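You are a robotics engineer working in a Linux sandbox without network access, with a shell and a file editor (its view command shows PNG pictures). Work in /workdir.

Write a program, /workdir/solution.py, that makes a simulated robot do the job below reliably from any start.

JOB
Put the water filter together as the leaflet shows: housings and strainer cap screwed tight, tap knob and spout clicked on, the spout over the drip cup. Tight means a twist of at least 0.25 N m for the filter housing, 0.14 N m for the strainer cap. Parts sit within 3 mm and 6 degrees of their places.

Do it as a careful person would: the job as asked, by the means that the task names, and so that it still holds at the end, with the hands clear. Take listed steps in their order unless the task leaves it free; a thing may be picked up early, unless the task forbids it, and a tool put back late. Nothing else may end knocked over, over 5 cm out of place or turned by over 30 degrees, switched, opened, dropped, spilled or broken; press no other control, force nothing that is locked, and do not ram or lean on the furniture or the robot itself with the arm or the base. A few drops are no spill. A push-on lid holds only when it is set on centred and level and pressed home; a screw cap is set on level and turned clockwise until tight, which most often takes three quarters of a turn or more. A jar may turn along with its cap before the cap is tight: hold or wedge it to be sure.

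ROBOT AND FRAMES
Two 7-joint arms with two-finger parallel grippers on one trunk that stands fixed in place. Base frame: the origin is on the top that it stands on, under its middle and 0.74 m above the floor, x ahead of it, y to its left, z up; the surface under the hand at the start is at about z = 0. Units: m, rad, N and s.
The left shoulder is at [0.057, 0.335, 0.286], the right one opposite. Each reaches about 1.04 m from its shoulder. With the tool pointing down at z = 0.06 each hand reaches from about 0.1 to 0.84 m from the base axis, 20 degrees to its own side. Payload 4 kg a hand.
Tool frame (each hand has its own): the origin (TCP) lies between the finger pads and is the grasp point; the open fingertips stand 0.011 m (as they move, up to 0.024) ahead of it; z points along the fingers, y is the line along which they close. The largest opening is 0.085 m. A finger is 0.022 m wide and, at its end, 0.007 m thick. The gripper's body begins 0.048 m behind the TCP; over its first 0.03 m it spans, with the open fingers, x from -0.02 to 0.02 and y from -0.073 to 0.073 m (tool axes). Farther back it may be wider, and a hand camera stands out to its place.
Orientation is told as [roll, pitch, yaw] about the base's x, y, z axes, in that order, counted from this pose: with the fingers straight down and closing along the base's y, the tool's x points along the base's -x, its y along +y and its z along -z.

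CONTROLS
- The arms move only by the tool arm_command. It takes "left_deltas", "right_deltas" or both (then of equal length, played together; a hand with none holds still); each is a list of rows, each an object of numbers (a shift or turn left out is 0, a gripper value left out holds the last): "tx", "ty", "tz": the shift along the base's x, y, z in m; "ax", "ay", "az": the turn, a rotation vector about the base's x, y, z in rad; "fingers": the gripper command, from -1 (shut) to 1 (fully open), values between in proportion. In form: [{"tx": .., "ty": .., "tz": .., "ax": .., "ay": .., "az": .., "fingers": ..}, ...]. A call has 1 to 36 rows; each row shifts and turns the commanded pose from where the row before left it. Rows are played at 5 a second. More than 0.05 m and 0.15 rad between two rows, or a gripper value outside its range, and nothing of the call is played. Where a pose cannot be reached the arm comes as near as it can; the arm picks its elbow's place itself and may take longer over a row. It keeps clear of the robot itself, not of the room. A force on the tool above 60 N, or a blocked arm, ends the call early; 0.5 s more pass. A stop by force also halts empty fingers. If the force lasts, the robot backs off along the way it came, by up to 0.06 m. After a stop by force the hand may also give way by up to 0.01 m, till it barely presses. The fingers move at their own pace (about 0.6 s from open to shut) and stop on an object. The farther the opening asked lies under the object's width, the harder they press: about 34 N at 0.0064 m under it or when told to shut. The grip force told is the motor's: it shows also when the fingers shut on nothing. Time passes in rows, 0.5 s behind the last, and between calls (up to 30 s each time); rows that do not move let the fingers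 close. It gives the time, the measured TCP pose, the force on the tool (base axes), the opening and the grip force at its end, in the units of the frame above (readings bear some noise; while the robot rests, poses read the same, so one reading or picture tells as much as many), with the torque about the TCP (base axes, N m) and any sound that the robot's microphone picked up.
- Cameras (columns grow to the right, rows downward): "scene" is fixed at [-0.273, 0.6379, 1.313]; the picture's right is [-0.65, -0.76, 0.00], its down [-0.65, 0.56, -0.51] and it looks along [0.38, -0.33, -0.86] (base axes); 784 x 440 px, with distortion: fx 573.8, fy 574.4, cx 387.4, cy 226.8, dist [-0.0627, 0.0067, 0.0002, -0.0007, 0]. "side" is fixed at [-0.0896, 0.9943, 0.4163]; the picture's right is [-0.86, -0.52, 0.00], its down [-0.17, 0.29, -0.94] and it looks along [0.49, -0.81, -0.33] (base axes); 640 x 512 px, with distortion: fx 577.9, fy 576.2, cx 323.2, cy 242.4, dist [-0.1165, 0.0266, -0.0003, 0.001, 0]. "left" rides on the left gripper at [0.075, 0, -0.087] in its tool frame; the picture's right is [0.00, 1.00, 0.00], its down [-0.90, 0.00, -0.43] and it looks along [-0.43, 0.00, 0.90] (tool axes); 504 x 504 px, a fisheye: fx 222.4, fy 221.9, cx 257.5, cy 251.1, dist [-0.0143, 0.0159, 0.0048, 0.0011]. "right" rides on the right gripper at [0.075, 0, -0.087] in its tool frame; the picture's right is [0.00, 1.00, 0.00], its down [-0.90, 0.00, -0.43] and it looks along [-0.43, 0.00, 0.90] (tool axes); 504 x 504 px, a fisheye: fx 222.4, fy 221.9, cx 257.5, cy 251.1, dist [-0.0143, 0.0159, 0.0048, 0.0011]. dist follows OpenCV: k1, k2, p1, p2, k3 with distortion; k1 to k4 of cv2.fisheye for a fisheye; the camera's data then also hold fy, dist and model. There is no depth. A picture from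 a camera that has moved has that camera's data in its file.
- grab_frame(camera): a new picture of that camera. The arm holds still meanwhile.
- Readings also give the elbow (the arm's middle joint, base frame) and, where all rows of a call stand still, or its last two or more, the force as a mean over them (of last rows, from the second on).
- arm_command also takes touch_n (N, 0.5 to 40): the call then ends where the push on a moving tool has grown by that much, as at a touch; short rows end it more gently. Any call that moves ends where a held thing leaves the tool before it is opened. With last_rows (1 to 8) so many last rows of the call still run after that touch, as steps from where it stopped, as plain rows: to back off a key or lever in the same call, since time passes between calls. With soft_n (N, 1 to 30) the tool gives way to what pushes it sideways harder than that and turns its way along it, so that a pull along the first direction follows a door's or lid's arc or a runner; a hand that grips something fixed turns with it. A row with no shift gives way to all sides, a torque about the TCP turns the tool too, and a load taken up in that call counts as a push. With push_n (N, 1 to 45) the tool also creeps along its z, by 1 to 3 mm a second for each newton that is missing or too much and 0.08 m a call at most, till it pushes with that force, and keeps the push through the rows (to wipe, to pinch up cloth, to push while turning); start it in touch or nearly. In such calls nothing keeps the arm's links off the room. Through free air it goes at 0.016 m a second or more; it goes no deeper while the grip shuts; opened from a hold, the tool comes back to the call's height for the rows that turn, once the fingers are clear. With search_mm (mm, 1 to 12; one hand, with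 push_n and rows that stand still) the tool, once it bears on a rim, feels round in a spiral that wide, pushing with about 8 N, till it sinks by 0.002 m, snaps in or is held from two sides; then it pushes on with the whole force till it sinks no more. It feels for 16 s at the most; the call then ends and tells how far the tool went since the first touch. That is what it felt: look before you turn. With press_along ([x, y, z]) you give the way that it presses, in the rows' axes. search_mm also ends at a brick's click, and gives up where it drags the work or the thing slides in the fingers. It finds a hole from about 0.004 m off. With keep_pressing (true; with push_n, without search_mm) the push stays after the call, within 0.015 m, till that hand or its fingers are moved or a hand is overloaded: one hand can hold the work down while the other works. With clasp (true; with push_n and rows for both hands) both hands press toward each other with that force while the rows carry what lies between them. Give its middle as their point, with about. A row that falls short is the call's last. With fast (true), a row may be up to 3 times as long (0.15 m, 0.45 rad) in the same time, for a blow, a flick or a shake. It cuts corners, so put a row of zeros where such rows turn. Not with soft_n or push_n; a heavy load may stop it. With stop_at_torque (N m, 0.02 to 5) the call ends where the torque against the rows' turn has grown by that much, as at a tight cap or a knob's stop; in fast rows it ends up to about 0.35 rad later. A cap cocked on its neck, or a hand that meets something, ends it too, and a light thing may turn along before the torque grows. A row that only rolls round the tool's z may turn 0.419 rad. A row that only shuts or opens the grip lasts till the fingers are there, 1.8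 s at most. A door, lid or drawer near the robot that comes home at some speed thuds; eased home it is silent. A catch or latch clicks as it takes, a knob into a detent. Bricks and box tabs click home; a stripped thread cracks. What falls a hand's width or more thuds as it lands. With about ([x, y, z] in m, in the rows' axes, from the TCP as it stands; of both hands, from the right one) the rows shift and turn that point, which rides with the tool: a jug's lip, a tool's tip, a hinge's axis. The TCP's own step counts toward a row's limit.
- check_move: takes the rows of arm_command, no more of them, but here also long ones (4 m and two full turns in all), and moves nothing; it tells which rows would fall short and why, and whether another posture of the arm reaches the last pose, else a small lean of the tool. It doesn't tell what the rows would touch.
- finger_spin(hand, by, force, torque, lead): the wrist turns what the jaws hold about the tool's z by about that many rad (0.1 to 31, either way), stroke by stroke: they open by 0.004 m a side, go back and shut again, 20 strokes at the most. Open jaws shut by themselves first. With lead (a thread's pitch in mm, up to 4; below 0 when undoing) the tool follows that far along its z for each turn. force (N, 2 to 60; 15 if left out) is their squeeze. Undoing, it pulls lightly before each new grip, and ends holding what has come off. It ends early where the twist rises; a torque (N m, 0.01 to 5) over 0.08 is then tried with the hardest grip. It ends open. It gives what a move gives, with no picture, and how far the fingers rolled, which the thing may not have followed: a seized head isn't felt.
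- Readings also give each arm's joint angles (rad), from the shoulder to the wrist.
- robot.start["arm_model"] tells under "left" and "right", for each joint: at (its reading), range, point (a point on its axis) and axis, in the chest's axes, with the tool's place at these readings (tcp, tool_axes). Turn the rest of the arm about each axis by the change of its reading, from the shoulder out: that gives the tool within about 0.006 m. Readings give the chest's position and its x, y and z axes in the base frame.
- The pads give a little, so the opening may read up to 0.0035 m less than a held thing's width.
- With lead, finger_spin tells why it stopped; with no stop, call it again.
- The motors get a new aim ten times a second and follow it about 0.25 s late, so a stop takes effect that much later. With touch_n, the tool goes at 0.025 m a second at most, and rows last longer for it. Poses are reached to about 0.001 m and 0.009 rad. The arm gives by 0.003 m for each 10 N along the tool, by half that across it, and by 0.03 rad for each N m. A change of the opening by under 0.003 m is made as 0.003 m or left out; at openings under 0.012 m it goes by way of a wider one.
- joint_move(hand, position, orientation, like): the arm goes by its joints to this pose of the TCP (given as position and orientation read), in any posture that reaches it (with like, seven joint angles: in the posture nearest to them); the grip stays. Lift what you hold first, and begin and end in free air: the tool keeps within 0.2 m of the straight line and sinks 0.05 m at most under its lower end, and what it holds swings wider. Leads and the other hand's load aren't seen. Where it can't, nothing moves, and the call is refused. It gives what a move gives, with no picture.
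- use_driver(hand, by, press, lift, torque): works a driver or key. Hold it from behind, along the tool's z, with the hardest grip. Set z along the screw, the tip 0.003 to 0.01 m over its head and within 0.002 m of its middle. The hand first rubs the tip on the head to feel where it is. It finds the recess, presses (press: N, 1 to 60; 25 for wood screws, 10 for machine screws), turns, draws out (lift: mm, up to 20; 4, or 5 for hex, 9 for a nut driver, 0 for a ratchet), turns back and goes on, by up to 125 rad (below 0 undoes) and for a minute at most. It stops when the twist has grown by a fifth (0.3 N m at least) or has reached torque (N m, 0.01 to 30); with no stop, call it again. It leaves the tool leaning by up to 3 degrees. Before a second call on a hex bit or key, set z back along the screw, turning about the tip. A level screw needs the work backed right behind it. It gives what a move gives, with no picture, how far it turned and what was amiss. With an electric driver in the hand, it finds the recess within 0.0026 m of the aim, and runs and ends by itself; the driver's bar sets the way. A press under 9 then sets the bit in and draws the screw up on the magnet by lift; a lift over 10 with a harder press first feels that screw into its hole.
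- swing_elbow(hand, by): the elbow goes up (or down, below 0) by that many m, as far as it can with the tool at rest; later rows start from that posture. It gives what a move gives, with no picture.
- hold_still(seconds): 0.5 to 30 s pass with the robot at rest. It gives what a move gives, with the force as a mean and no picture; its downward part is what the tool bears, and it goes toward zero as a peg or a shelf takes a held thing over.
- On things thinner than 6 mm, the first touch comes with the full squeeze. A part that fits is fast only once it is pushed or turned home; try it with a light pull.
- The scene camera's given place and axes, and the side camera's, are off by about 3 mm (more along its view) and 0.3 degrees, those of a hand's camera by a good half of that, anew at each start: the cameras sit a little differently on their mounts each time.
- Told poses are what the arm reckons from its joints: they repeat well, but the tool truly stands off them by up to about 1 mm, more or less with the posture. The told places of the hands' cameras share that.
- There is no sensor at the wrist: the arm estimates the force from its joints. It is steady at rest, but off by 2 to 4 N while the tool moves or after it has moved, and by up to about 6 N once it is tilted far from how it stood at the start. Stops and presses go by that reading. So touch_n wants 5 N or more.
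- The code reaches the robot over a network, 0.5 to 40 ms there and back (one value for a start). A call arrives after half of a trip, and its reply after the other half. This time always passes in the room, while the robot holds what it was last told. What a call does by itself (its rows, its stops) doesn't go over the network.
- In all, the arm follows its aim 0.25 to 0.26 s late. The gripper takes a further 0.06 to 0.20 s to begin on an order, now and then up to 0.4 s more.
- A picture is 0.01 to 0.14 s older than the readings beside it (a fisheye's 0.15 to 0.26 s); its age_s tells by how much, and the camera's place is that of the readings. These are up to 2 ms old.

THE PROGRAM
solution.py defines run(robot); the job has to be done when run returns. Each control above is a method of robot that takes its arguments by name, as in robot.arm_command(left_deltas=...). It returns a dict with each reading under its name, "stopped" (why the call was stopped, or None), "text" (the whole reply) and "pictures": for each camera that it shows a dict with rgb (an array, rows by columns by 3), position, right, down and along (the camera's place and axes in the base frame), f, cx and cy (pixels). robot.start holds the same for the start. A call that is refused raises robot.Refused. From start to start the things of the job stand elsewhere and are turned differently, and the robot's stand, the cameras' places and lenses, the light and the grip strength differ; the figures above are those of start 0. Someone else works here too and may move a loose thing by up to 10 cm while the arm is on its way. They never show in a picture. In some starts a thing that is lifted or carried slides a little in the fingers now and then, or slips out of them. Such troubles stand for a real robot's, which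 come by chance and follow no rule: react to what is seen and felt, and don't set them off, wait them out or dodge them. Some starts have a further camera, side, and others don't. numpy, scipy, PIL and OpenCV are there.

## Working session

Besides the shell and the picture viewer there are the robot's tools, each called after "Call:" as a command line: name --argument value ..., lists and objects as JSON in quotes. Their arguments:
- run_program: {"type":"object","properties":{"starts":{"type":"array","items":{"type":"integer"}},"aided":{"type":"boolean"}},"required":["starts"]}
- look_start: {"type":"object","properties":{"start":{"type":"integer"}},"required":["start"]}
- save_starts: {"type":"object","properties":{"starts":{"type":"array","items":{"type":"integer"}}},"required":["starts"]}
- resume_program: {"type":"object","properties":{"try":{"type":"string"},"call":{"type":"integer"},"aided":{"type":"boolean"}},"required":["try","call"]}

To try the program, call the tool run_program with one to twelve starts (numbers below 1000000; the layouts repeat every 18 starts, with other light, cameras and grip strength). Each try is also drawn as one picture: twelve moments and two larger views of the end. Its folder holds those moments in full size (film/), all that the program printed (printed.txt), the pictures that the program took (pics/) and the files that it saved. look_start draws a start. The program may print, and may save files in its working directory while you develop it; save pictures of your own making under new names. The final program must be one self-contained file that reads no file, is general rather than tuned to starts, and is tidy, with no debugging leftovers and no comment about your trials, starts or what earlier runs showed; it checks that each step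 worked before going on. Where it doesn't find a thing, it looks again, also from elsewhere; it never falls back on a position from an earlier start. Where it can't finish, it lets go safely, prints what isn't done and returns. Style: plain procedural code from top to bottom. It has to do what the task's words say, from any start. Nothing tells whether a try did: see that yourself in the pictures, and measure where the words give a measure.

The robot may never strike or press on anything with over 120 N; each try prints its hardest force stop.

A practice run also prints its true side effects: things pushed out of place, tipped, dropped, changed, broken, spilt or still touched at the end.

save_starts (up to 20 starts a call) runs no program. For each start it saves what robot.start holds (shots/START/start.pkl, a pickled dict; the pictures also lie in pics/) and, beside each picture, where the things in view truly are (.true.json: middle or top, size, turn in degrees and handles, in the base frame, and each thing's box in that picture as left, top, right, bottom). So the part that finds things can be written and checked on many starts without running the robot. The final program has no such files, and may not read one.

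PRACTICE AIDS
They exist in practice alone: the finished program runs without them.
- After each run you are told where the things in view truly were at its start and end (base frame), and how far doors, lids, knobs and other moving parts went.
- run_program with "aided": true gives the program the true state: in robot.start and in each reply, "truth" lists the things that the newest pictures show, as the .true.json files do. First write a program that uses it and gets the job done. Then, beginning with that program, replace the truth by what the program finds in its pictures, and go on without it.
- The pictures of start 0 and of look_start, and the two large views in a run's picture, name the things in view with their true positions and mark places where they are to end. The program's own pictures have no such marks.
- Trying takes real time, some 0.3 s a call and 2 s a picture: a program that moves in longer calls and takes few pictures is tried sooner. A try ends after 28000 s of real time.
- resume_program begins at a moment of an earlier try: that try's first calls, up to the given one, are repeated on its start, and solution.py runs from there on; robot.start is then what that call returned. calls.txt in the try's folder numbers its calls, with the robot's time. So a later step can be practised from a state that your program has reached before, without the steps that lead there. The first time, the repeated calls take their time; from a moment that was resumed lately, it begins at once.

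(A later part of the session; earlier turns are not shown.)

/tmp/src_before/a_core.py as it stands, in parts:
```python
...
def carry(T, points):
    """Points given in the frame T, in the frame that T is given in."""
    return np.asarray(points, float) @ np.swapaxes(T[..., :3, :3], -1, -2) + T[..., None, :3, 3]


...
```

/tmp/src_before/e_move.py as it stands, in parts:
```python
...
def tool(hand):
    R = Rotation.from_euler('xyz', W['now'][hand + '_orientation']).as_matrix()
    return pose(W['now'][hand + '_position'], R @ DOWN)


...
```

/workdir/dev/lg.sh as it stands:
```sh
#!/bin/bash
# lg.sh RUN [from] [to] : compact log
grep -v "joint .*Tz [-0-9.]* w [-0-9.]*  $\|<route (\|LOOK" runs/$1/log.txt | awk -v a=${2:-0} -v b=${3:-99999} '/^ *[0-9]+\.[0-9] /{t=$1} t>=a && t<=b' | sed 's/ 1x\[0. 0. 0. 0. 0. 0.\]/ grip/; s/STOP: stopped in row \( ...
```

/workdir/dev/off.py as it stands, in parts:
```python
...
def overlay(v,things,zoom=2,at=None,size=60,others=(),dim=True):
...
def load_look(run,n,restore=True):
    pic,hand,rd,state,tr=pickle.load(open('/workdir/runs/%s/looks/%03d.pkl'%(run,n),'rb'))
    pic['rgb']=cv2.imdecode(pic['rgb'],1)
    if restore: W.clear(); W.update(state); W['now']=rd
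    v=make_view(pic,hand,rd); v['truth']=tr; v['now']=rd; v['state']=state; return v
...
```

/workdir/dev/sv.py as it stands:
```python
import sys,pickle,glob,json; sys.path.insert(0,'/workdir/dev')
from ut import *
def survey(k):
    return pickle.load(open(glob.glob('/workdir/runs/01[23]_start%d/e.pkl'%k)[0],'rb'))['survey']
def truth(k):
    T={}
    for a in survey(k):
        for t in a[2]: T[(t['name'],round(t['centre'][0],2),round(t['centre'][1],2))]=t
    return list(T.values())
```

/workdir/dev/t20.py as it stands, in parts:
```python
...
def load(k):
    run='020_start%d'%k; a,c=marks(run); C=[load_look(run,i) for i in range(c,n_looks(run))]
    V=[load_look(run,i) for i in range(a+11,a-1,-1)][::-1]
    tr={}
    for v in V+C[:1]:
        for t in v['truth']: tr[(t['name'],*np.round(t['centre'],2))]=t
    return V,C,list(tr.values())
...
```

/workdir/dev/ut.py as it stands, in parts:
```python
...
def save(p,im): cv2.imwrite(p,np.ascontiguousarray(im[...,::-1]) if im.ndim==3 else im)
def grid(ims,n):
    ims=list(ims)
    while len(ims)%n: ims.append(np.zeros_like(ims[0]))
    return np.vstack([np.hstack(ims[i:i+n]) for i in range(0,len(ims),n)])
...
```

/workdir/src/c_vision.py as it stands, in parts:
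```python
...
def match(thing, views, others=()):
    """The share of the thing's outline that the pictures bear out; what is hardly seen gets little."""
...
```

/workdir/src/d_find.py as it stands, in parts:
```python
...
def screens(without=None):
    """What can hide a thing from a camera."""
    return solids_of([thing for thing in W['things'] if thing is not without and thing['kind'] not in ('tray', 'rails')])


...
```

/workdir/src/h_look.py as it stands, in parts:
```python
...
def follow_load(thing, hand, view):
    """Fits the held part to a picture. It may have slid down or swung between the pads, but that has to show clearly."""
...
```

```bash
cd /workdir; W=200 dev/lg.sh 024_start38 195 250 | head -40;  W=200 dev/lg.sh 024_start38 316 425
```

```text
 195.7 #89 r 3x[ 0. 0. 80.7 0. 0. 0. ] -> [376.5 -19.7 174.7] F [ 0.9 0.3 -1.5] Tz 0.13 w 49.1 
 195.7 <press_ring True 
 196.7 <follow_base True base@[ 343. -140. 30.] err [ 1. -0.4 1. ] tilt 0.2/0 yaw -90.0/-90.0 m0.88 
 196.7 <sits True ring@[377. -20. 39.] err [ 0.1 -0.4 0.1] tilt 0.2/0 m0.73 
 196.7 <finish None 
 196.7 <advance True 
 196.7 >advance 1
 196.7 <plan_move (1.688,right,<[247.9 198.9 35.5] 8deg>,0.007,None) [cpu 1.1]
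 196.7 <plan_move (1.804,left,<[ 250.5 -384.3 36.4] 15deg>,0.007,None) 
 196.7 >pick ring right <[247.9 198.9 35.5] 8deg> 0.007
 196.7 >calibrate_hand right
 196.7 <calibrate_hand None True [-0.5 0.9 -2.9] [ 1.1 -1.2 -0.4] 
 204.8 #94 r grip -> [247.4 205.5 174. ] F [ 0.9 -1.5 -0.8] Tz 0.19 w 15.1 
 205.8 <follow_parts None ring@[251. 172. 14.] err [ 0.8 -0. -0.6] tilt 0.0/0 m0.87 
 210.1 #97 r 18x[ -0.5 1.2 -89. 0.2 0. -0.2] {'touch_n': 7} -> [246.7 207.3 85. ] F [ 1.2 -1.3 0.2] Tz 0.34 w 15.1 
 211.1 <follow_parts None ring@[251. 172. 14.] err [ 0.9 -0.4 -0.5] tilt 0.0/0 m0.81 
 212.0 #100 r 1x[-0.7 -1.2 -0.5 -0.2 0.1 1.4] -> [246.7 206.2 85.4] F [ 0.8 -0.5 0.4] Tz 0.20 w 15.1 
 214.7 #101 r 11x[ 0.3 -7. -49.9 -0.2 0.1 0.3] {'touch_n': 7} -> [245.9 199.6 35.3] F [1. 0.5 0.3] Tz 0.18 w 15.1 
 215.6 #102 r grip -> [245.9 199.6 35.4] F [1. 0.3 0.4] Tz 0.19 w 7.6 
 217.1 #103 r 5x[ 0. 0. 24.9 -0. 0.1 0. ] {'touch_n': 12} -> [246.3 200.1 61.3] F [ 0.9 -0.5 -1.9] Tz 0.00 w 7.6 
 218.8 #104 r 6x[ -0.4 -0.5 112. -0.1 -0. 0. ] -> [245.7 199.2 172.3] F [ 1.6 0.1 -1. ] Tz 0.18 w 7.6 
 218.8 <pick True 
 218.8 >put ring right <[ 377.1 -100.4 39.4] 0deg> <[-40. 34. 38.5] 0deg>
 223.7 #106 joint r -> [328.7 -63.9 186.2] F [ 1. -0.6 -1.2] Tz 0.16 w 0.0 STOP: stopped (right hand): the held thing left the tool; the commanded pose is now the measured one 
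 223.7 <put False 
 223.7 >put_aside ring right
 223.7 >let_go right
 224.4 #107 r grip -> [327.5 -62.5 186.3] F [ 1.2 -0.7 0.5] Tz 0.15 w 0.0 
 224.4 <let_go None 
 247.8 >survey (view,view,view)
 316.8 >check_seats (view,view,view,view,view,view)
 316.8 <sits True ring@[377. -20. 39.] err [-0.3 -0.3 0.4] tilt 0.0/0 m0.73 
 316.8 <check_seats None 
 316.8 <find_parts (ring) ring@[ 298. -141. 46.] err [0.7 1.7 7.2] tilt 0.0/0 m0.68 [cpu 1.5]
 316.8 <survey None 
 leaf@[506.5 -90.3 0.6] tilt 0 m0.56
 base@[ 343. -140. 30.] err [ 0.7 -0.3 0.9] tilt 0.0/0 yaw -90.0/-90.0 m0.80
 carb@[ 262. -502. 52.] err [ 0.7 0.5 -0.2] tilt 0.0/0 m0.90
 mine@[314. 348. 47.] err [ 0.1 -1.2 -0.6] tilt 0.0/0 m0.74
 knob@[ 334. -411. 15.] err [0.5 0.5 0.2] tilt 0.0/0 m0.82
 ring@[ 251. -415. 18.] err [0.7 0.5 2.6] tilt 0.7/0 m0.83
 ring@[377. -20. 39.] err [-0.3 -0.3 0.4] tilt 0.0/0 m0.81
 cap@[581. 333. 15.] err [-0.7 -0.6 -0.1] tilt 0.0/0 m0.86
 spou@[ 403. -529. 70.] err [ 0.3 0.8 -0.8] tilt 2.0/2 m0.52
 sedi@[360. 172. 52.] err [ 0.6 -0.3 -0.4] tilt 0.0/0 m0.68
 hous@[200. -27. 28.] err [ 0.7 -0.3 0.8] tilt 89.7/90 m0.81
 hous@[ 175. -223. 28.] err [ 1. -0.4 1.2] tilt 89.9/90 m0.82
 hous@[534. 216. 29.] err [0.6 0.2 1.5] tilt 89.8/90 m0.72
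 cup@[ 160. -600. 12.] err [0.7 1. 0.1] tilt 0.0/0 m0.73
 stra@[326. 118. 20.] err [ 0.4 -0.3 0. ] tilt 0.0/0 m0.62
 tray@[341.2 187.2 -0.3] tilt 0 m0.54
 tray@[ 341.9 -469.2 -0.2] tilt 0 m0.52
 ring@[ 298. -141. 46.] err [0.7 1.7 7.2] tilt 0.0/0 m0.68
 table [ -90. -810. 715. 475.] [cpu 4.8]
 316.8 <put_aside None [cpu 5.0]
 316.8 <advance True [cpu 7.9]
 316.8 >advance 1
 316.8 <plan_move (1.198,left,<[ 251.2 -383.8 38.2] 16deg>,0.007,None) [cpu 1.0]
 316.8 <plan_move (0.1575,left,<[ 319.3 -128.9 67.4] 0deg>,0.007,None) [cpu 1.4]
 316.8 >pick ring left <[ 319.3 -128.9 67.4] 0deg> 0.007
 316.8 >calibrate_hand left
 346.2 <calibrate_hand None True [ 0.9 -0. -0.1] [1.5 1.1 0.2] 
 354.1 #165 l grip -> [ 319. -128.7 174.2] F [ 0.6 -0.2 1.6] Tz 0.09 w 14.7 
 355.1 <follow_parts None ring@[ 298. -145. 46.] err [ 1.4 -1.7 7.1] tilt 0.0/0 m0.71 
 358.2 #168 l 12x[ 0.5 -2.6 -56.9 0.1 -0.1 2.5] {'touch_n': 7} -> [ 319.3 -131. 117.2] F [-0.7 -1.3 2.6] Tz 0.12 w 14.7 
 359.2 <follow_parts None ring@[ 298. -144. 46.] err [ 1.4 -1.4 7. ] tilt 0.0/0 m0.53 
 360.0 #171 l 1x[ 0.5 -0.7 -0.5 0.2 -0. -2.2] -> [ 319.8 -132.1 116.7] F [-1.6 -0.9 1.7] Tz 0.19 w 14.7 
 362.5 #172 l 10x[ 0.2 0.2 -49.5 -0.2 0.1 -0. ] {'touch_n': 7} -> [ 319.9 -132.3 68.4] F [-0.1 -1.3 2.2] Tz 0.25 w 14.7 
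 363.4 #173 l grip -> [ 319.9 -132.2 68.4] F [-0.1 -1.3 2.3] Tz 0.24 w 0.0 
 364.5 #174 l grip -> [ 319.9 -132.2 68.3] F [ 0. -1.3 2.3] Tz 0.25 w 14.7 
 365.8 #175 l 4x[-0. -0.1 20. 0. 0. 0. ] {'touch_n': 12} -> [ 319.4 -131.7 88.1] F [-0.2 -1.5 1.2] Tz 0.05 w 14.7 
 366.8 #176 l 2x[ 0.5 -0.6 30.2 0. 0. 0. ] -> [ 320. -132.6 118.4] F [-0.9 -0.9 0.6] Tz 0.23 w 14.7 
 367.7 #177 l 2x[-0.1 0.3 55.6 -0. -0. -0.1] -> [ 320.1 -132. 173.5] F [ 0.4 -0.4 -0.8] Tz 0.08 w 14.7 
 367.7 <pick False 
 367.7 <advance True [cpu 2.9]
 367.7 >advance 1
 367.7 <plan_move (1.198,left,<[ 251.2 -383.8 38.2] 16deg>,0.007,None) [cpu 1.1]
 367.7 <plan_move (0.1644,left,<[ 274.9 -153. 67.2] 0deg>,0.007,None) [cpu 1.4]
 367.7 >pick ring left <[ 274.9 -153. 67.2] 0deg> 0.007
 367.7 >calibrate_hand left
 367.7 <calibrate_hand None True [ 0.9 -0. -0.1] [1.5 1.1 0.2] 
 371.8 #179 l grip -> [ 274.7 -153.1 173.8] F [ 1.5 -1.3 0.6] Tz 0.13 w 14.7 
 372.8 <follow_parts None ring@[ 297. -145. 46.] err [-0.4 -2.5 6.9] tilt 0.0/0 m0.70 
 375.8 #182 l 12x[ -1.3 -1.5 -56.7 -0.1 -0.1 1.2] {'touch_n': 7} -> [ 273.3 -153.8 117.4] F [ 0. -1.3 2.3] Tz 0.12 w 14.7 
 376.9 <follow_parts None ring@[ 296. -145. 46.] err [-1.1 -2.3 6.9] tilt 0.0/0 m0.57 
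 377.7 #185 l 1x[-1.1 0.3 -0.7 0.2 -0. -1.6] -> [ 272.3 -153.9 116.5] F [ 0.1 -1.2 2. ] Tz 0.11 w 14.7 
 380.2 #186 l 10x[ 0. 0.3 -49.4 -0.3 0.1 -0.1] {'touch_n': 7} -> [ 272.8 -154.2 67.8] F [-1.6 0. 1.8] Tz 0.24 w 14.7 
 381.1 #187 l grip -> [ 272.7 -154.2 67.7] F [-1.5 0.1 2. ] Tz 0.22 w 0.0 
 382.2 #188 l grip -> [ 272.7 -154.2 67.7] F [-1.5 -0.1 1.9] Tz 0.24 w 14.7 
 383.5 #189 l 4x[ 0. 0.1 20. 0. 0. 0. ] {'touch_n': 12} -> [ 272.4 -154.1 88.3] F [-0.4 -0.5 -0.3] Tz -0.09 w 14.7 
 384.2 #190 l 1x[ 0.4 0. 29.4 0. 0. 0. ] -> [ 273.3 -153.4 117.6] F [-0.4 0.3 -1.2] Tz -0.01 w 14.7 
 385.1 #191 l 2x[-0.5 -0.7 56.4 0.1 0. -0. ] -> [ 272.5 -154.7 173.4] F [ 0.5 -0.8 -0.2] Tz 0.07 w 14.7 
 385.1 <pick False 
 385.1 <advance True [cpu 2.7]
 385.1 >advance 1
 385.1 <plan_move (1.198,left,<[ 251.2 -383.8 38.2] 16deg>,0.007,None) [cpu 1.1]
 385.1 <plan_move (0.2058,left,<[ 308.6 -123.7 67.1] 0deg>,0.007,None) [cpu 1.4]
 385.1 >pick ring left <[ 308.6 -123.7 67.1] 0deg> 0.007
 385.1 >calibrate_hand left
 385.1 <calibrate_hand None True [ 0.9 -0. -0.1] [1.5 1.1 0.2] 
 390.9 #193 l grip -> [ 308.3 -123.5 173.7] F [-1.4 -0.9 2.3] Tz 0.00 w 14.7 
 391.9 <follow_parts None ring@[ 299. -144. 46.] err [ 1.5 -0.8 6.8] tilt 0.0/0 m0.71 
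 394.9 #196 l 12x[ 3.4 1. -56.7 0.2 -0.1 -1.1] {'touch_n': 7} -> [ 312.5 -122.4 117.6] F [ 1. -1.4 1.9] Tz 0.21 w 14.7 
 395.9 <follow_parts None ring@[ 299. -144. 46.] err [ 1.8 -0.7 6.7] tilt 0.0/0 m0.59 
 396.7 #199 l 1x[ 0.3 -0.6 -0.8 -0.3 0. -2.7] -> [ 312.4 -123.5 117.7] F [ 0.1 -0.8 1.3] Tz 0.03 w 14.7 
 399.4 #200 l 11x[ 0.4 0.4 -50.8 0.2 0.2 -0.1] {'touch_n': 7} -> [ 312.1 -122.8 65.8] F [0.2 0.5 1.9] Tz 0.16 w 14.7 
 400.6 #201 l grip -> [ 312.2 -122.8 65.7] F [-0.4 0.2 1.1] Tz 0.22 w 0.0 
 401.5 #202 l grip -> [ 312.2 -123. 66.6] F [-0.6 0.1 0.6] Tz 0.21 w 14.7 
 402.8 #203 l 4x[ 0.1 -0. 20. 0. 0. 0. ] {'touch_n': 12} -> [ 312.9 -123.4 86. ] F [-1.2 -0.7 -1.9] Tz -0.03 w 14.7 
 403.7 #204 l 2x[-0.5 0.3 30.6 0.1 -0.1 -0. ] -> [ 312.7 -123.1 117.6] F [-0.9 -0.4 -0.2] Tz 0.02 w 14.7 
 404.6 #205 l 2x[-0.3 0. 56.4 0.2 0. -0. ] -> [ 311.8 -122.5 173.5] F [-0.6 -1.5 -0.1] Tz 0.15 w 14.7 
 404.6 <pick False 
 404.6 <advance True [cpu 2.8]
 404.6 >advance 1
 404.6 <plan_move (1.198,left,<[ 251.2 -383.8 38.2] 16deg>,0.007,None) [cpu 1.1]
 404.6 <plan_move (0.2331,left,<[ 281.3 -161.6 66.9] 0deg>,0.007,None) [cpu 1.4]
 404.6 >pick ring left <[ 281.3 -161.6 66.9] 0deg> 0.007
 404.6 >calibrate_hand left
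 404.6 <calibrate_hand None True [ 0.9 -0. -0.1] [1.5 1.1 0.2] 
 408.9 #207 l grip -> [ 281.7 -161.7 173.9] F [1.3 1.2 0.4] Tz -0.04 w 14.7 
 409.9 <follow_parts None ring@[ 298. -145. 46.] err [ 0.8 -2. 6.6] tilt 0.0/0 m0.72 
 412.9 #210 l 12x[ -1.4 -1.2 -57.2 -0.2 0.2 0.1] {'touch_n': 7} -> [ 280.6 -162.3 115.8] F [ 1.1 -0.8 1.6] Tz 0.08 w 14.7 
 413.9 <follow_parts None ring@[ 297. -146. 46.] err [-0. -2.5 6.5] tilt 0.0/0 m0.54 
 414.7 #213 l 1x[-0.4 -1.4 0.2 0.2 -0.4 1.5] -> [ 280.4 -164.1 116.5] F [ 0.5 -0.2 1.6] Tz 0.08 w 14.7 
 417.2 #214 l 10x[ -0.4 0.2 -49.7 -0.1 0.3 0. ] {'touch_n': 7} -> [ 279.5 -163.7 66.7] F [ 1.1 -0.9 0.2] Tz 0.32 w 14.7 
 418.3 #215 l grip -> [ 279.4 -164.5 66.4] F [ 0.9 -0.5 -0.2] Tz 0.27 w 0.0 
 419.2 #216 l grip -> [ 279.3 -164.5 66.4] F [ 0.9 -0.6 -0.2] Tz 0.25 w 14.7 
 420.6 #217 l 4x[-0. 0.1 20. 0. 0. 0. ] {'touch_n': 12} -> [ 279.5 -164.5 86.8] F [0. 0. 0.1] Tz 0.14 w 14.7 
 421.3 #218 l 1x[-0.2 0.1 29.6 0.1 0.1 0. ] -> [ 279.7 -164.3 116.9] F [-0.4 -1.3 -0.2] Tz 0.13 w 14.7 
 422.4 #219 l 2x[-0.4 -0.1 57.1 -0.2 -0. -0. ] -> [ 279. -164.6 173.1] F [-0.2 -0.8 -1. ] Tz 0.00 w 14.7 
 422.4 <pick False 
 422.4 <advance True [cpu 2.7]
 422.4 >advance 1
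 422.4 <plan_move (1.198,left,<[ 251.2 -383.8 38.2] 16deg>,0.007,None) [cpu 1.1]
 422.4 <plan_move (0.2711,left,<[ 321.9 -146.7 66.8] 0deg>,0.007,None) [cpu 1.4]
 422.4 >pick ring left <[ 321.9 -146.7 66.8] 0deg> 0.007
 422.4 >calibrate_hand left
 422.4 <calibrate_hand None True [ 0.9 -0. -0.1] [1.5 1.1 0.2] 
```

```bash
cd /workdir; W=200 dev/lg.sh 024_start22 1165 1235; cat dev/t45.py; python dev/t45.py 024_start22:96 024_start22:97 024_start22:98 024_start22:99
```

```text
1166.1 #666 r grip -> [ 318.8 -130.4 149.1] F [-1.1 -0.4 -0.4] Tz 0.13 w 53.6 
1167.2 #667 r 20x[ 0. 0. 0. 0. 0. -160.] {'stop_at_torque': 0.45} -> [ 318.9 -130.4 149. ] F [-0.5 -1. -1.4] Tz -0.41 w 53.6 STOP3 torque
1168.3 #668 r grip -> [ 318.9 -130.4 148.9] F [ 1. -0.6 -1. ] Tz -0.05 w 65.7 
1169.6 #669 r 4x[ 0. 0. 20. 0. 0. 0.] {'touch_n': 12} -> [ 319.6 -130.2 169.3] F [ 0.5 -0.6 -1.4] Tz -0.14 w 65.7 
1170.3 #670 r 1x[-0.6 -0.1 29.6 -0.1 0.1 -0. ] -> [ 317.9 -130.4 198.3] F [ 1. 0.1 -1.7] Tz 0.00 w 65.7 
1171.1 #671 r 1x[ 1.1 0.1 0.6 -0.1 0. 0. ] -> [ 319.8 -130.1 199.4] F [ 0.3 -0.6 -0.8] Tz -0.09 w 65.7 
1171.1 <screw True turns 3 
1172.1 <follow_base True base@[ 287. -171. 29.] err [-0.3 0.4 0.1] tilt 0.1/0 yaw -88.1/-88.0 m0.75 
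1172.1 <finish None 
1172.1 <advance True 
1172.1 >advance 8
1172.1 <plan_move (3.042,right,<[ 366.8 -592.7 37.6] 35deg>,0.054,None) 
1172.1 >pick hous right <[ 366.8 -592.7 37.6] 35deg> 0.054
1172.1 >calibrate_hand right
1172.1 <calibrate_hand None True [ 1.3 1.7 -0.7] [-1.1 -0.1 -0.5] 
1181.7 #676 r grip -> [ 371.4 -620.8 169.7] F [-0.2 -0.2 -3.3] Tz 0.19 w 65.7 
1182.8 <follow_parts None hous@[ 358. -539. 30.] err [ 1.2 2.4 -0.8] tilt 89.6/90 m0.57 
1185.0 #679 r 19x[ -0.1 -1.1 -91.6 0.2 0. 0. ] {'touch_n': 7} -> [ 371.3 -621.8 142.5] F [ 0.1 -1.2 -2.9] Tz -0.10 w 65.7 STOP8 touch
1188.1 #680 r 13x[ -0. -0.1 -64.4 0.2 0. 0. ] {'touch_n': 7} -> [ 371.5 -621.6 78.1] F [ 0. -3.6 -4.4] Tz 0.04 w 65.7 
1189.1 <follow_parts None hous@[ 358. -539. 30.] err [ 0.8 2.2 -1. ] tilt 89.2/90 m0.49 
1190.0 #683 r 1x[-0.1 -0.5 -1.2 0.3 0. 0.4] -> [ 371.9 -622.1 77.1] F [ 0.3 -3.4 -3.9] Tz 0.08 w 65.7 
1192.5 #684 r 10x[ -5.1 28.7 -40.3 0.2 0. -0.1] {'touch_n': 7} -> [ 366.4 -593.2 36.9] F [ 1.2 -3.2 -3.7] Tz 0.09 w 65.7 
1193.7 #685 r grip -> [ 366.2 -593.3 36.9] F [ 0.7 -3.3 -3.6] Tz 0.13 w 53.3 
1195.4 #686 r 6x[ 0.2 0.1 25. 0.1 -0. 0. ] {'touch_n': 12} -> [ 366.4 -593.3 62.5] F [ 2.1 -0.5 -5.1] Tz 0.02 w 53.3 
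1197.3 #687 r 7x[ 0. 0.1 122.1 0.1 0. -0. ] -> [ 366. -593. 183.9] F [-0.3 -1. -5.5] Tz 0.08 w 53.3 
1197.3 <pick True 
1197.3 >put hous right <[ 322. -209.3 103.1] 0deg> <[ 40. 34. 103.] 0deg>
1211.1 <follow_load None hous@[ 323. -209. 203.] err [ 0.5 1.8 -0.2] tilt 0.0/0 m0.62 
1211.1 <follow_base True base@[ 288. -170. 29.] err [0.7 1.5 0. ] tilt 0.0/0 yaw -88.2/-88.0 m0.73 
1211.9 #692 r 1x[ 0.4 0.8 0.1 -0. 0. -0. ] -> [ 324.1 -215.3 257.5] F [ 0.3 -2.8 -7.4] Tz -0.09 w 53.3 
1215.4 #693 r 15x[ -0.3 -0.7 -71.4 0. 0. -0.1] {'touch_n': 7} -> [ 323.8 -215.4 186.3] F [ 0.9 -1.5 -5.4] Tz 0.09 w 53.3 
1216.5 <follow_base True base@[ 288. -171. 30.] err [ 0.6 -0.1 0.5] tilt 0.1/0 yaw -88.1/-88.0 m0.59 
1217.2 #696 r 1x[-0.2 -2.2 0. 0.1 0.1 0. ] -> [ 323.4 -218.5 185.9] F [ 1.3 -1.3 -5.2] Tz 0.15 w 53.3 
1217.2 >set_down right <[ 323.8 -217.7 158.5] 54deg> 0.004 0.003 True
1219.0 #697 r 6x[ 0.4 0.8 -21.4 -0.4 -0.1 -0. ] {'touch_n': 7} -> [ 324.1 -217.8 164.2] F [ 0.2 -2.1 -5.3] Tz 0.04 w 53.3 
1220.6 #698 r 5x[-0.3 0.1 -9.7 0.1 0.1 -0. ] {'touch_n': 6} -> [ 323.6 -216.8 157.4] F [ 0. 1. -4.4] Tz 0.10 w 53.3 STOP5 touch
1220.6 <set_down True 
1221.7 #699 r grip -> [ 324. -217.6 157.5] F [ 0. -0.4 -4.6] Tz 0.14 w 64.8 
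1223.1 #700 r 4x[ 3.3 -16. 11.6 0. 0. 0. ] {'touch_n': 12} -> [ 327.3 -234. 169. ] F [ 0.9 -0.8 -5.2] Tz 0.02 w 64.8 
1223.8 #701 r 1x[ 5. -23.5 17.5 0. 0. 0. ] -> [ 332.4 -257. 186.7] F [ 0.4 -1.2 -4. ] Tz 0.03 w 64.8 
1224.5 #702 r 1x[-0.1 -0.5 -0.2 0.1 0.1 0.1] -> [ 332.4 -256.9 186.6] F [ 0.4 -1.2 -3.7] Tz 0.04 w 64.8 
1224.5 <put True 
1224.5 <advance True [cpu 1.4]
1224.5 >advance 8
1224.5 >finish hous 8
1224.5 >screw hous
1224.5 >calibrate_hand right
1224.5 <calibrate_hand None True [ 1.3 1.7 -0.7] [-1.1 -0.1 -0.5] 
1231.2 #705 r grip -> [ 322.8 -210.5 199.5] F [ 2.1 -0.4 -1.7] Tz -0.08 w 64.8 
1232.2 <follow_base True base@[ 287. -171. 29.] err [-0.3 0.8 -0.4] tilt 0.0/0 yaw -88.2/-88.0 m0.74 
1233.0 #708 r 1x[-0.8 1.4 0.1 0.2 0. 0.2] -> [ 322.4 -209.1 199.7] F [ 2.3 -1. -1.3] Tz -0.09 w 64.8 
__name__='x'; exec(open('/workdir/dev/off.py').read())
ims=[]
for a in sys.argv[1:]:
    run,n=a.split(':'); v=load_look(run,int(n)); im=overlay(v,[t for t in W['things'] if t['kind']=='housing' and 'seat' not in t],1,dim=False); cv2.putText(im,a[4:],(2,14),0,.5,(255,255,0)); ims.append(im)
save('/workdir/dev/a.png',grid(ims,3))
```

View /workdir/dev/a.png

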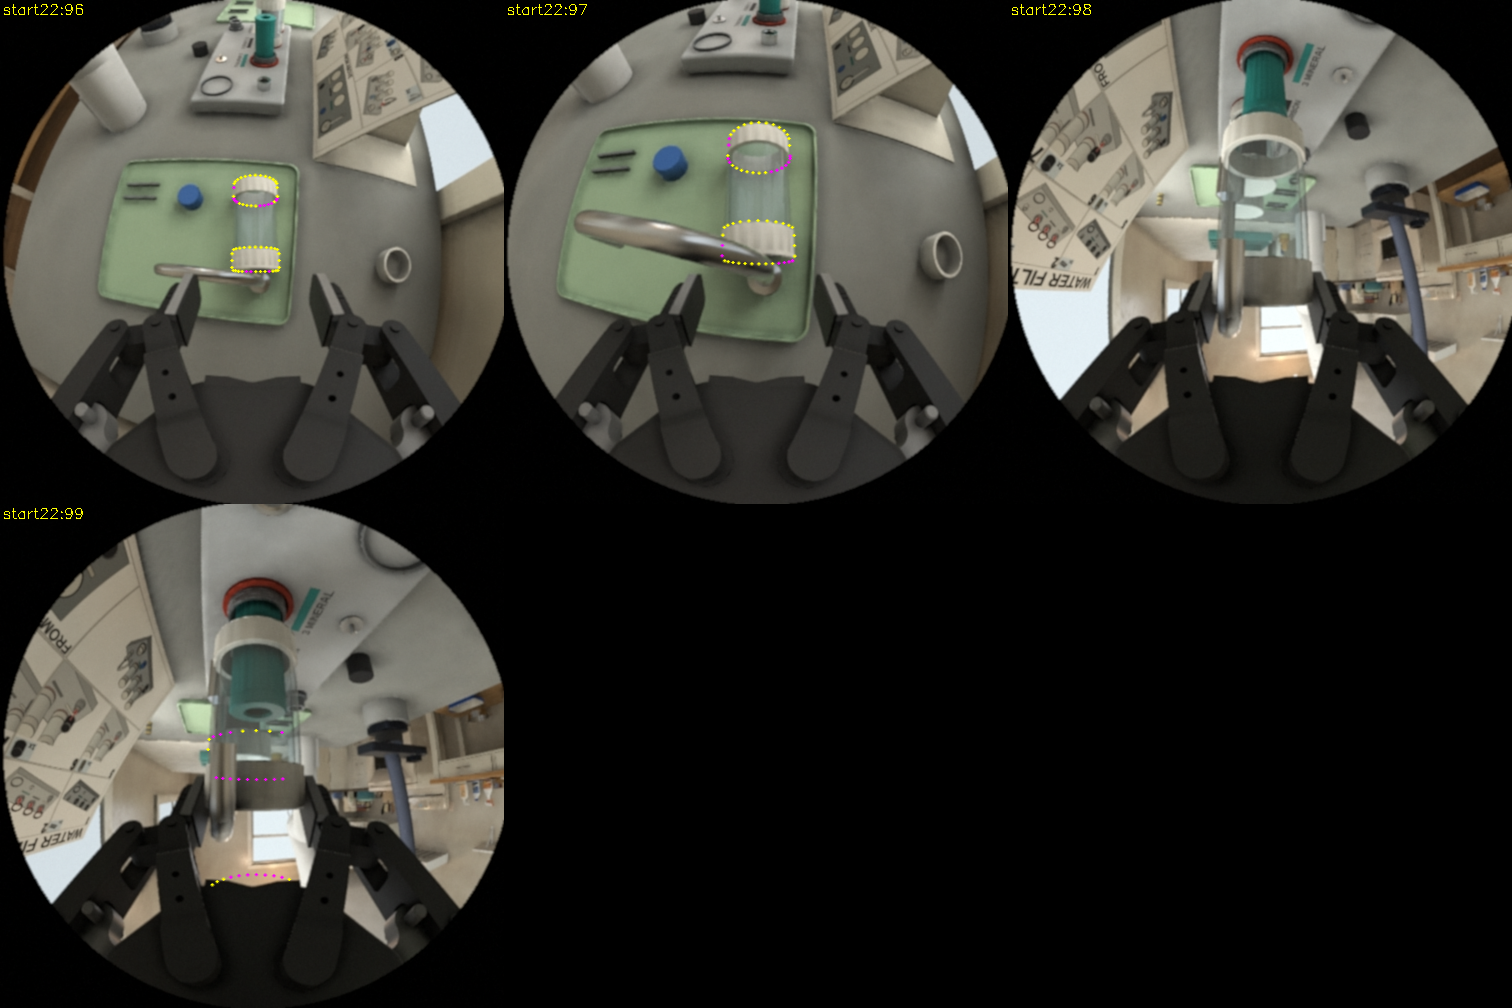

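```bash
cd /workdir; cat dev/t52.py; python dev/t52.py 024_start19:143 024_start19:144 024_start19:145 024_start19:150 024_start19:151 024_start33:$(grep -B1 "follow_load None spou" runs/024_start33/log.txt | grep LOOK | head -1 | awk '{print $4}')
```

```text
# prior and fitted overlays of held looks
__name__='x'; exec(open('/workdir/dev/off.py').read())
ims=[]
for a in sys.argv[1:]:
    run,n=a.split(':'); v=load_look(run,int(n)); h=load(); h.setdefault('gripped',h['held']); o=screens(h); P0=tool(v['hand'])@h['held']; a0=dict(h,pose=P0); follow_load(h,v['hand'],v)
    for x in (a0,h):
        im=overlay(v,[x],2,P0[:3,3],95,o,False); cv2.putText(im,'%s %.2f'%(a[2:],match(x,[v],o)),(2,14),0,.5,(255,255,0)); ims.append(im)
save('/workdir/dev/a.png',grid(ims,4))Traceback (most recent call last):
  File "/workdir/dev/t52.py", line 5, in <module>
    run,n=a.split(':'); v=load_look(run,int(n)); h=load(); h.setdefault('gripped',h['held']); o=screens(h); P0=tool(v['hand'])@h['held']; a0=dict(h,pose=P0); follow_load(h,v['hand'],v)
                                                           ^^^^^^^^^^^^
AttributeError: 'NoneType' object has no attribute 'setdefault'
```

View /workdir/dev/a.png

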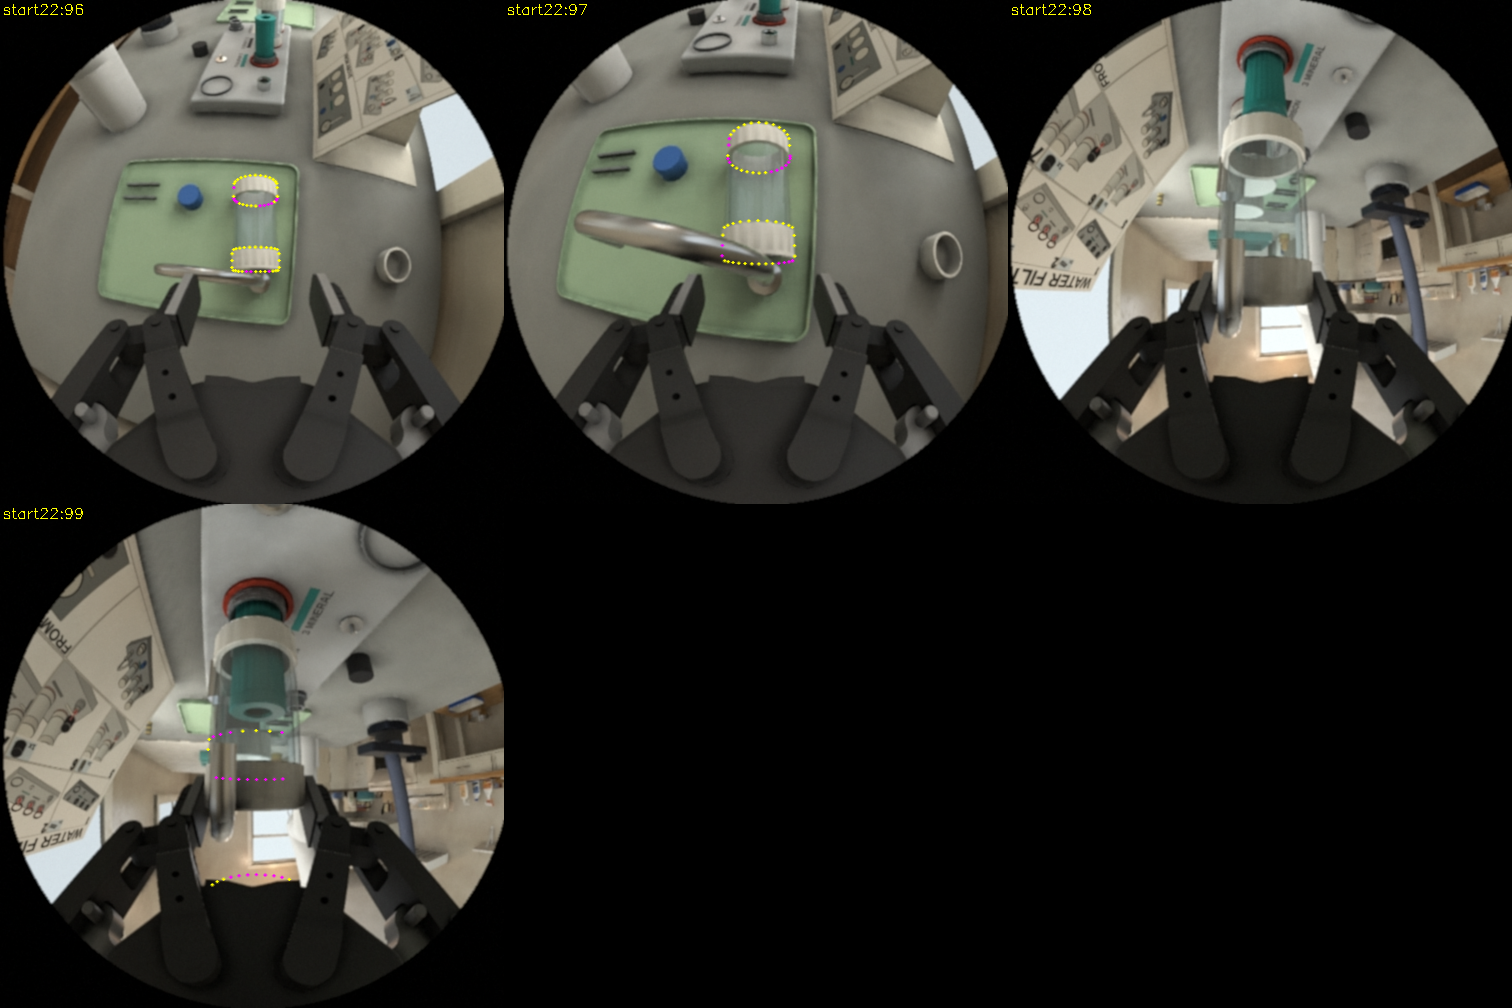

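```bash
cd /workdir; cat > dev/t54.py <<'EOF'
# raw + overlay of held looks, big
__name__='x'; exec(open('/workdir/dev/off.py').read())
ims=[]
for a in sys.argv[1:]:
    run,n=a.split(':'); v=load_look(run,int(n)); h=load(); o=screens(h); P0=tool(v['hand'])@h['gripped']; follow_load(h,v['hand'],v)
    c=carry(P0,[(0,0,.07)])[0]
    for x in ([],[h]):
        im=overlay(v,x,3,c,64,o,False); cv2.putText(im,'%s %.2f'%(a[2:],match(h,[v],o)),(2,14),0,.5,(255,255,0)); ims.append(im)
save('/workdir/dev/a.png',grid(ims,4))
EOF
n33=$(grep -B1 "follow_load None spou" runs/024_start33/log.txt | grep LOOK | head -1 | awk '{print $4}'); n30=$(grep -B1 "follow_load None spou" runs/024_start30/log.txt | grep LOOK | head -1 | awk '{print $4}'); python dev/t54.py 024_start19:144 024_start19:145 024_start19:150 024_start19:151 024_start33:$n33 024_start30:$n30
```

```text
(no output)
```

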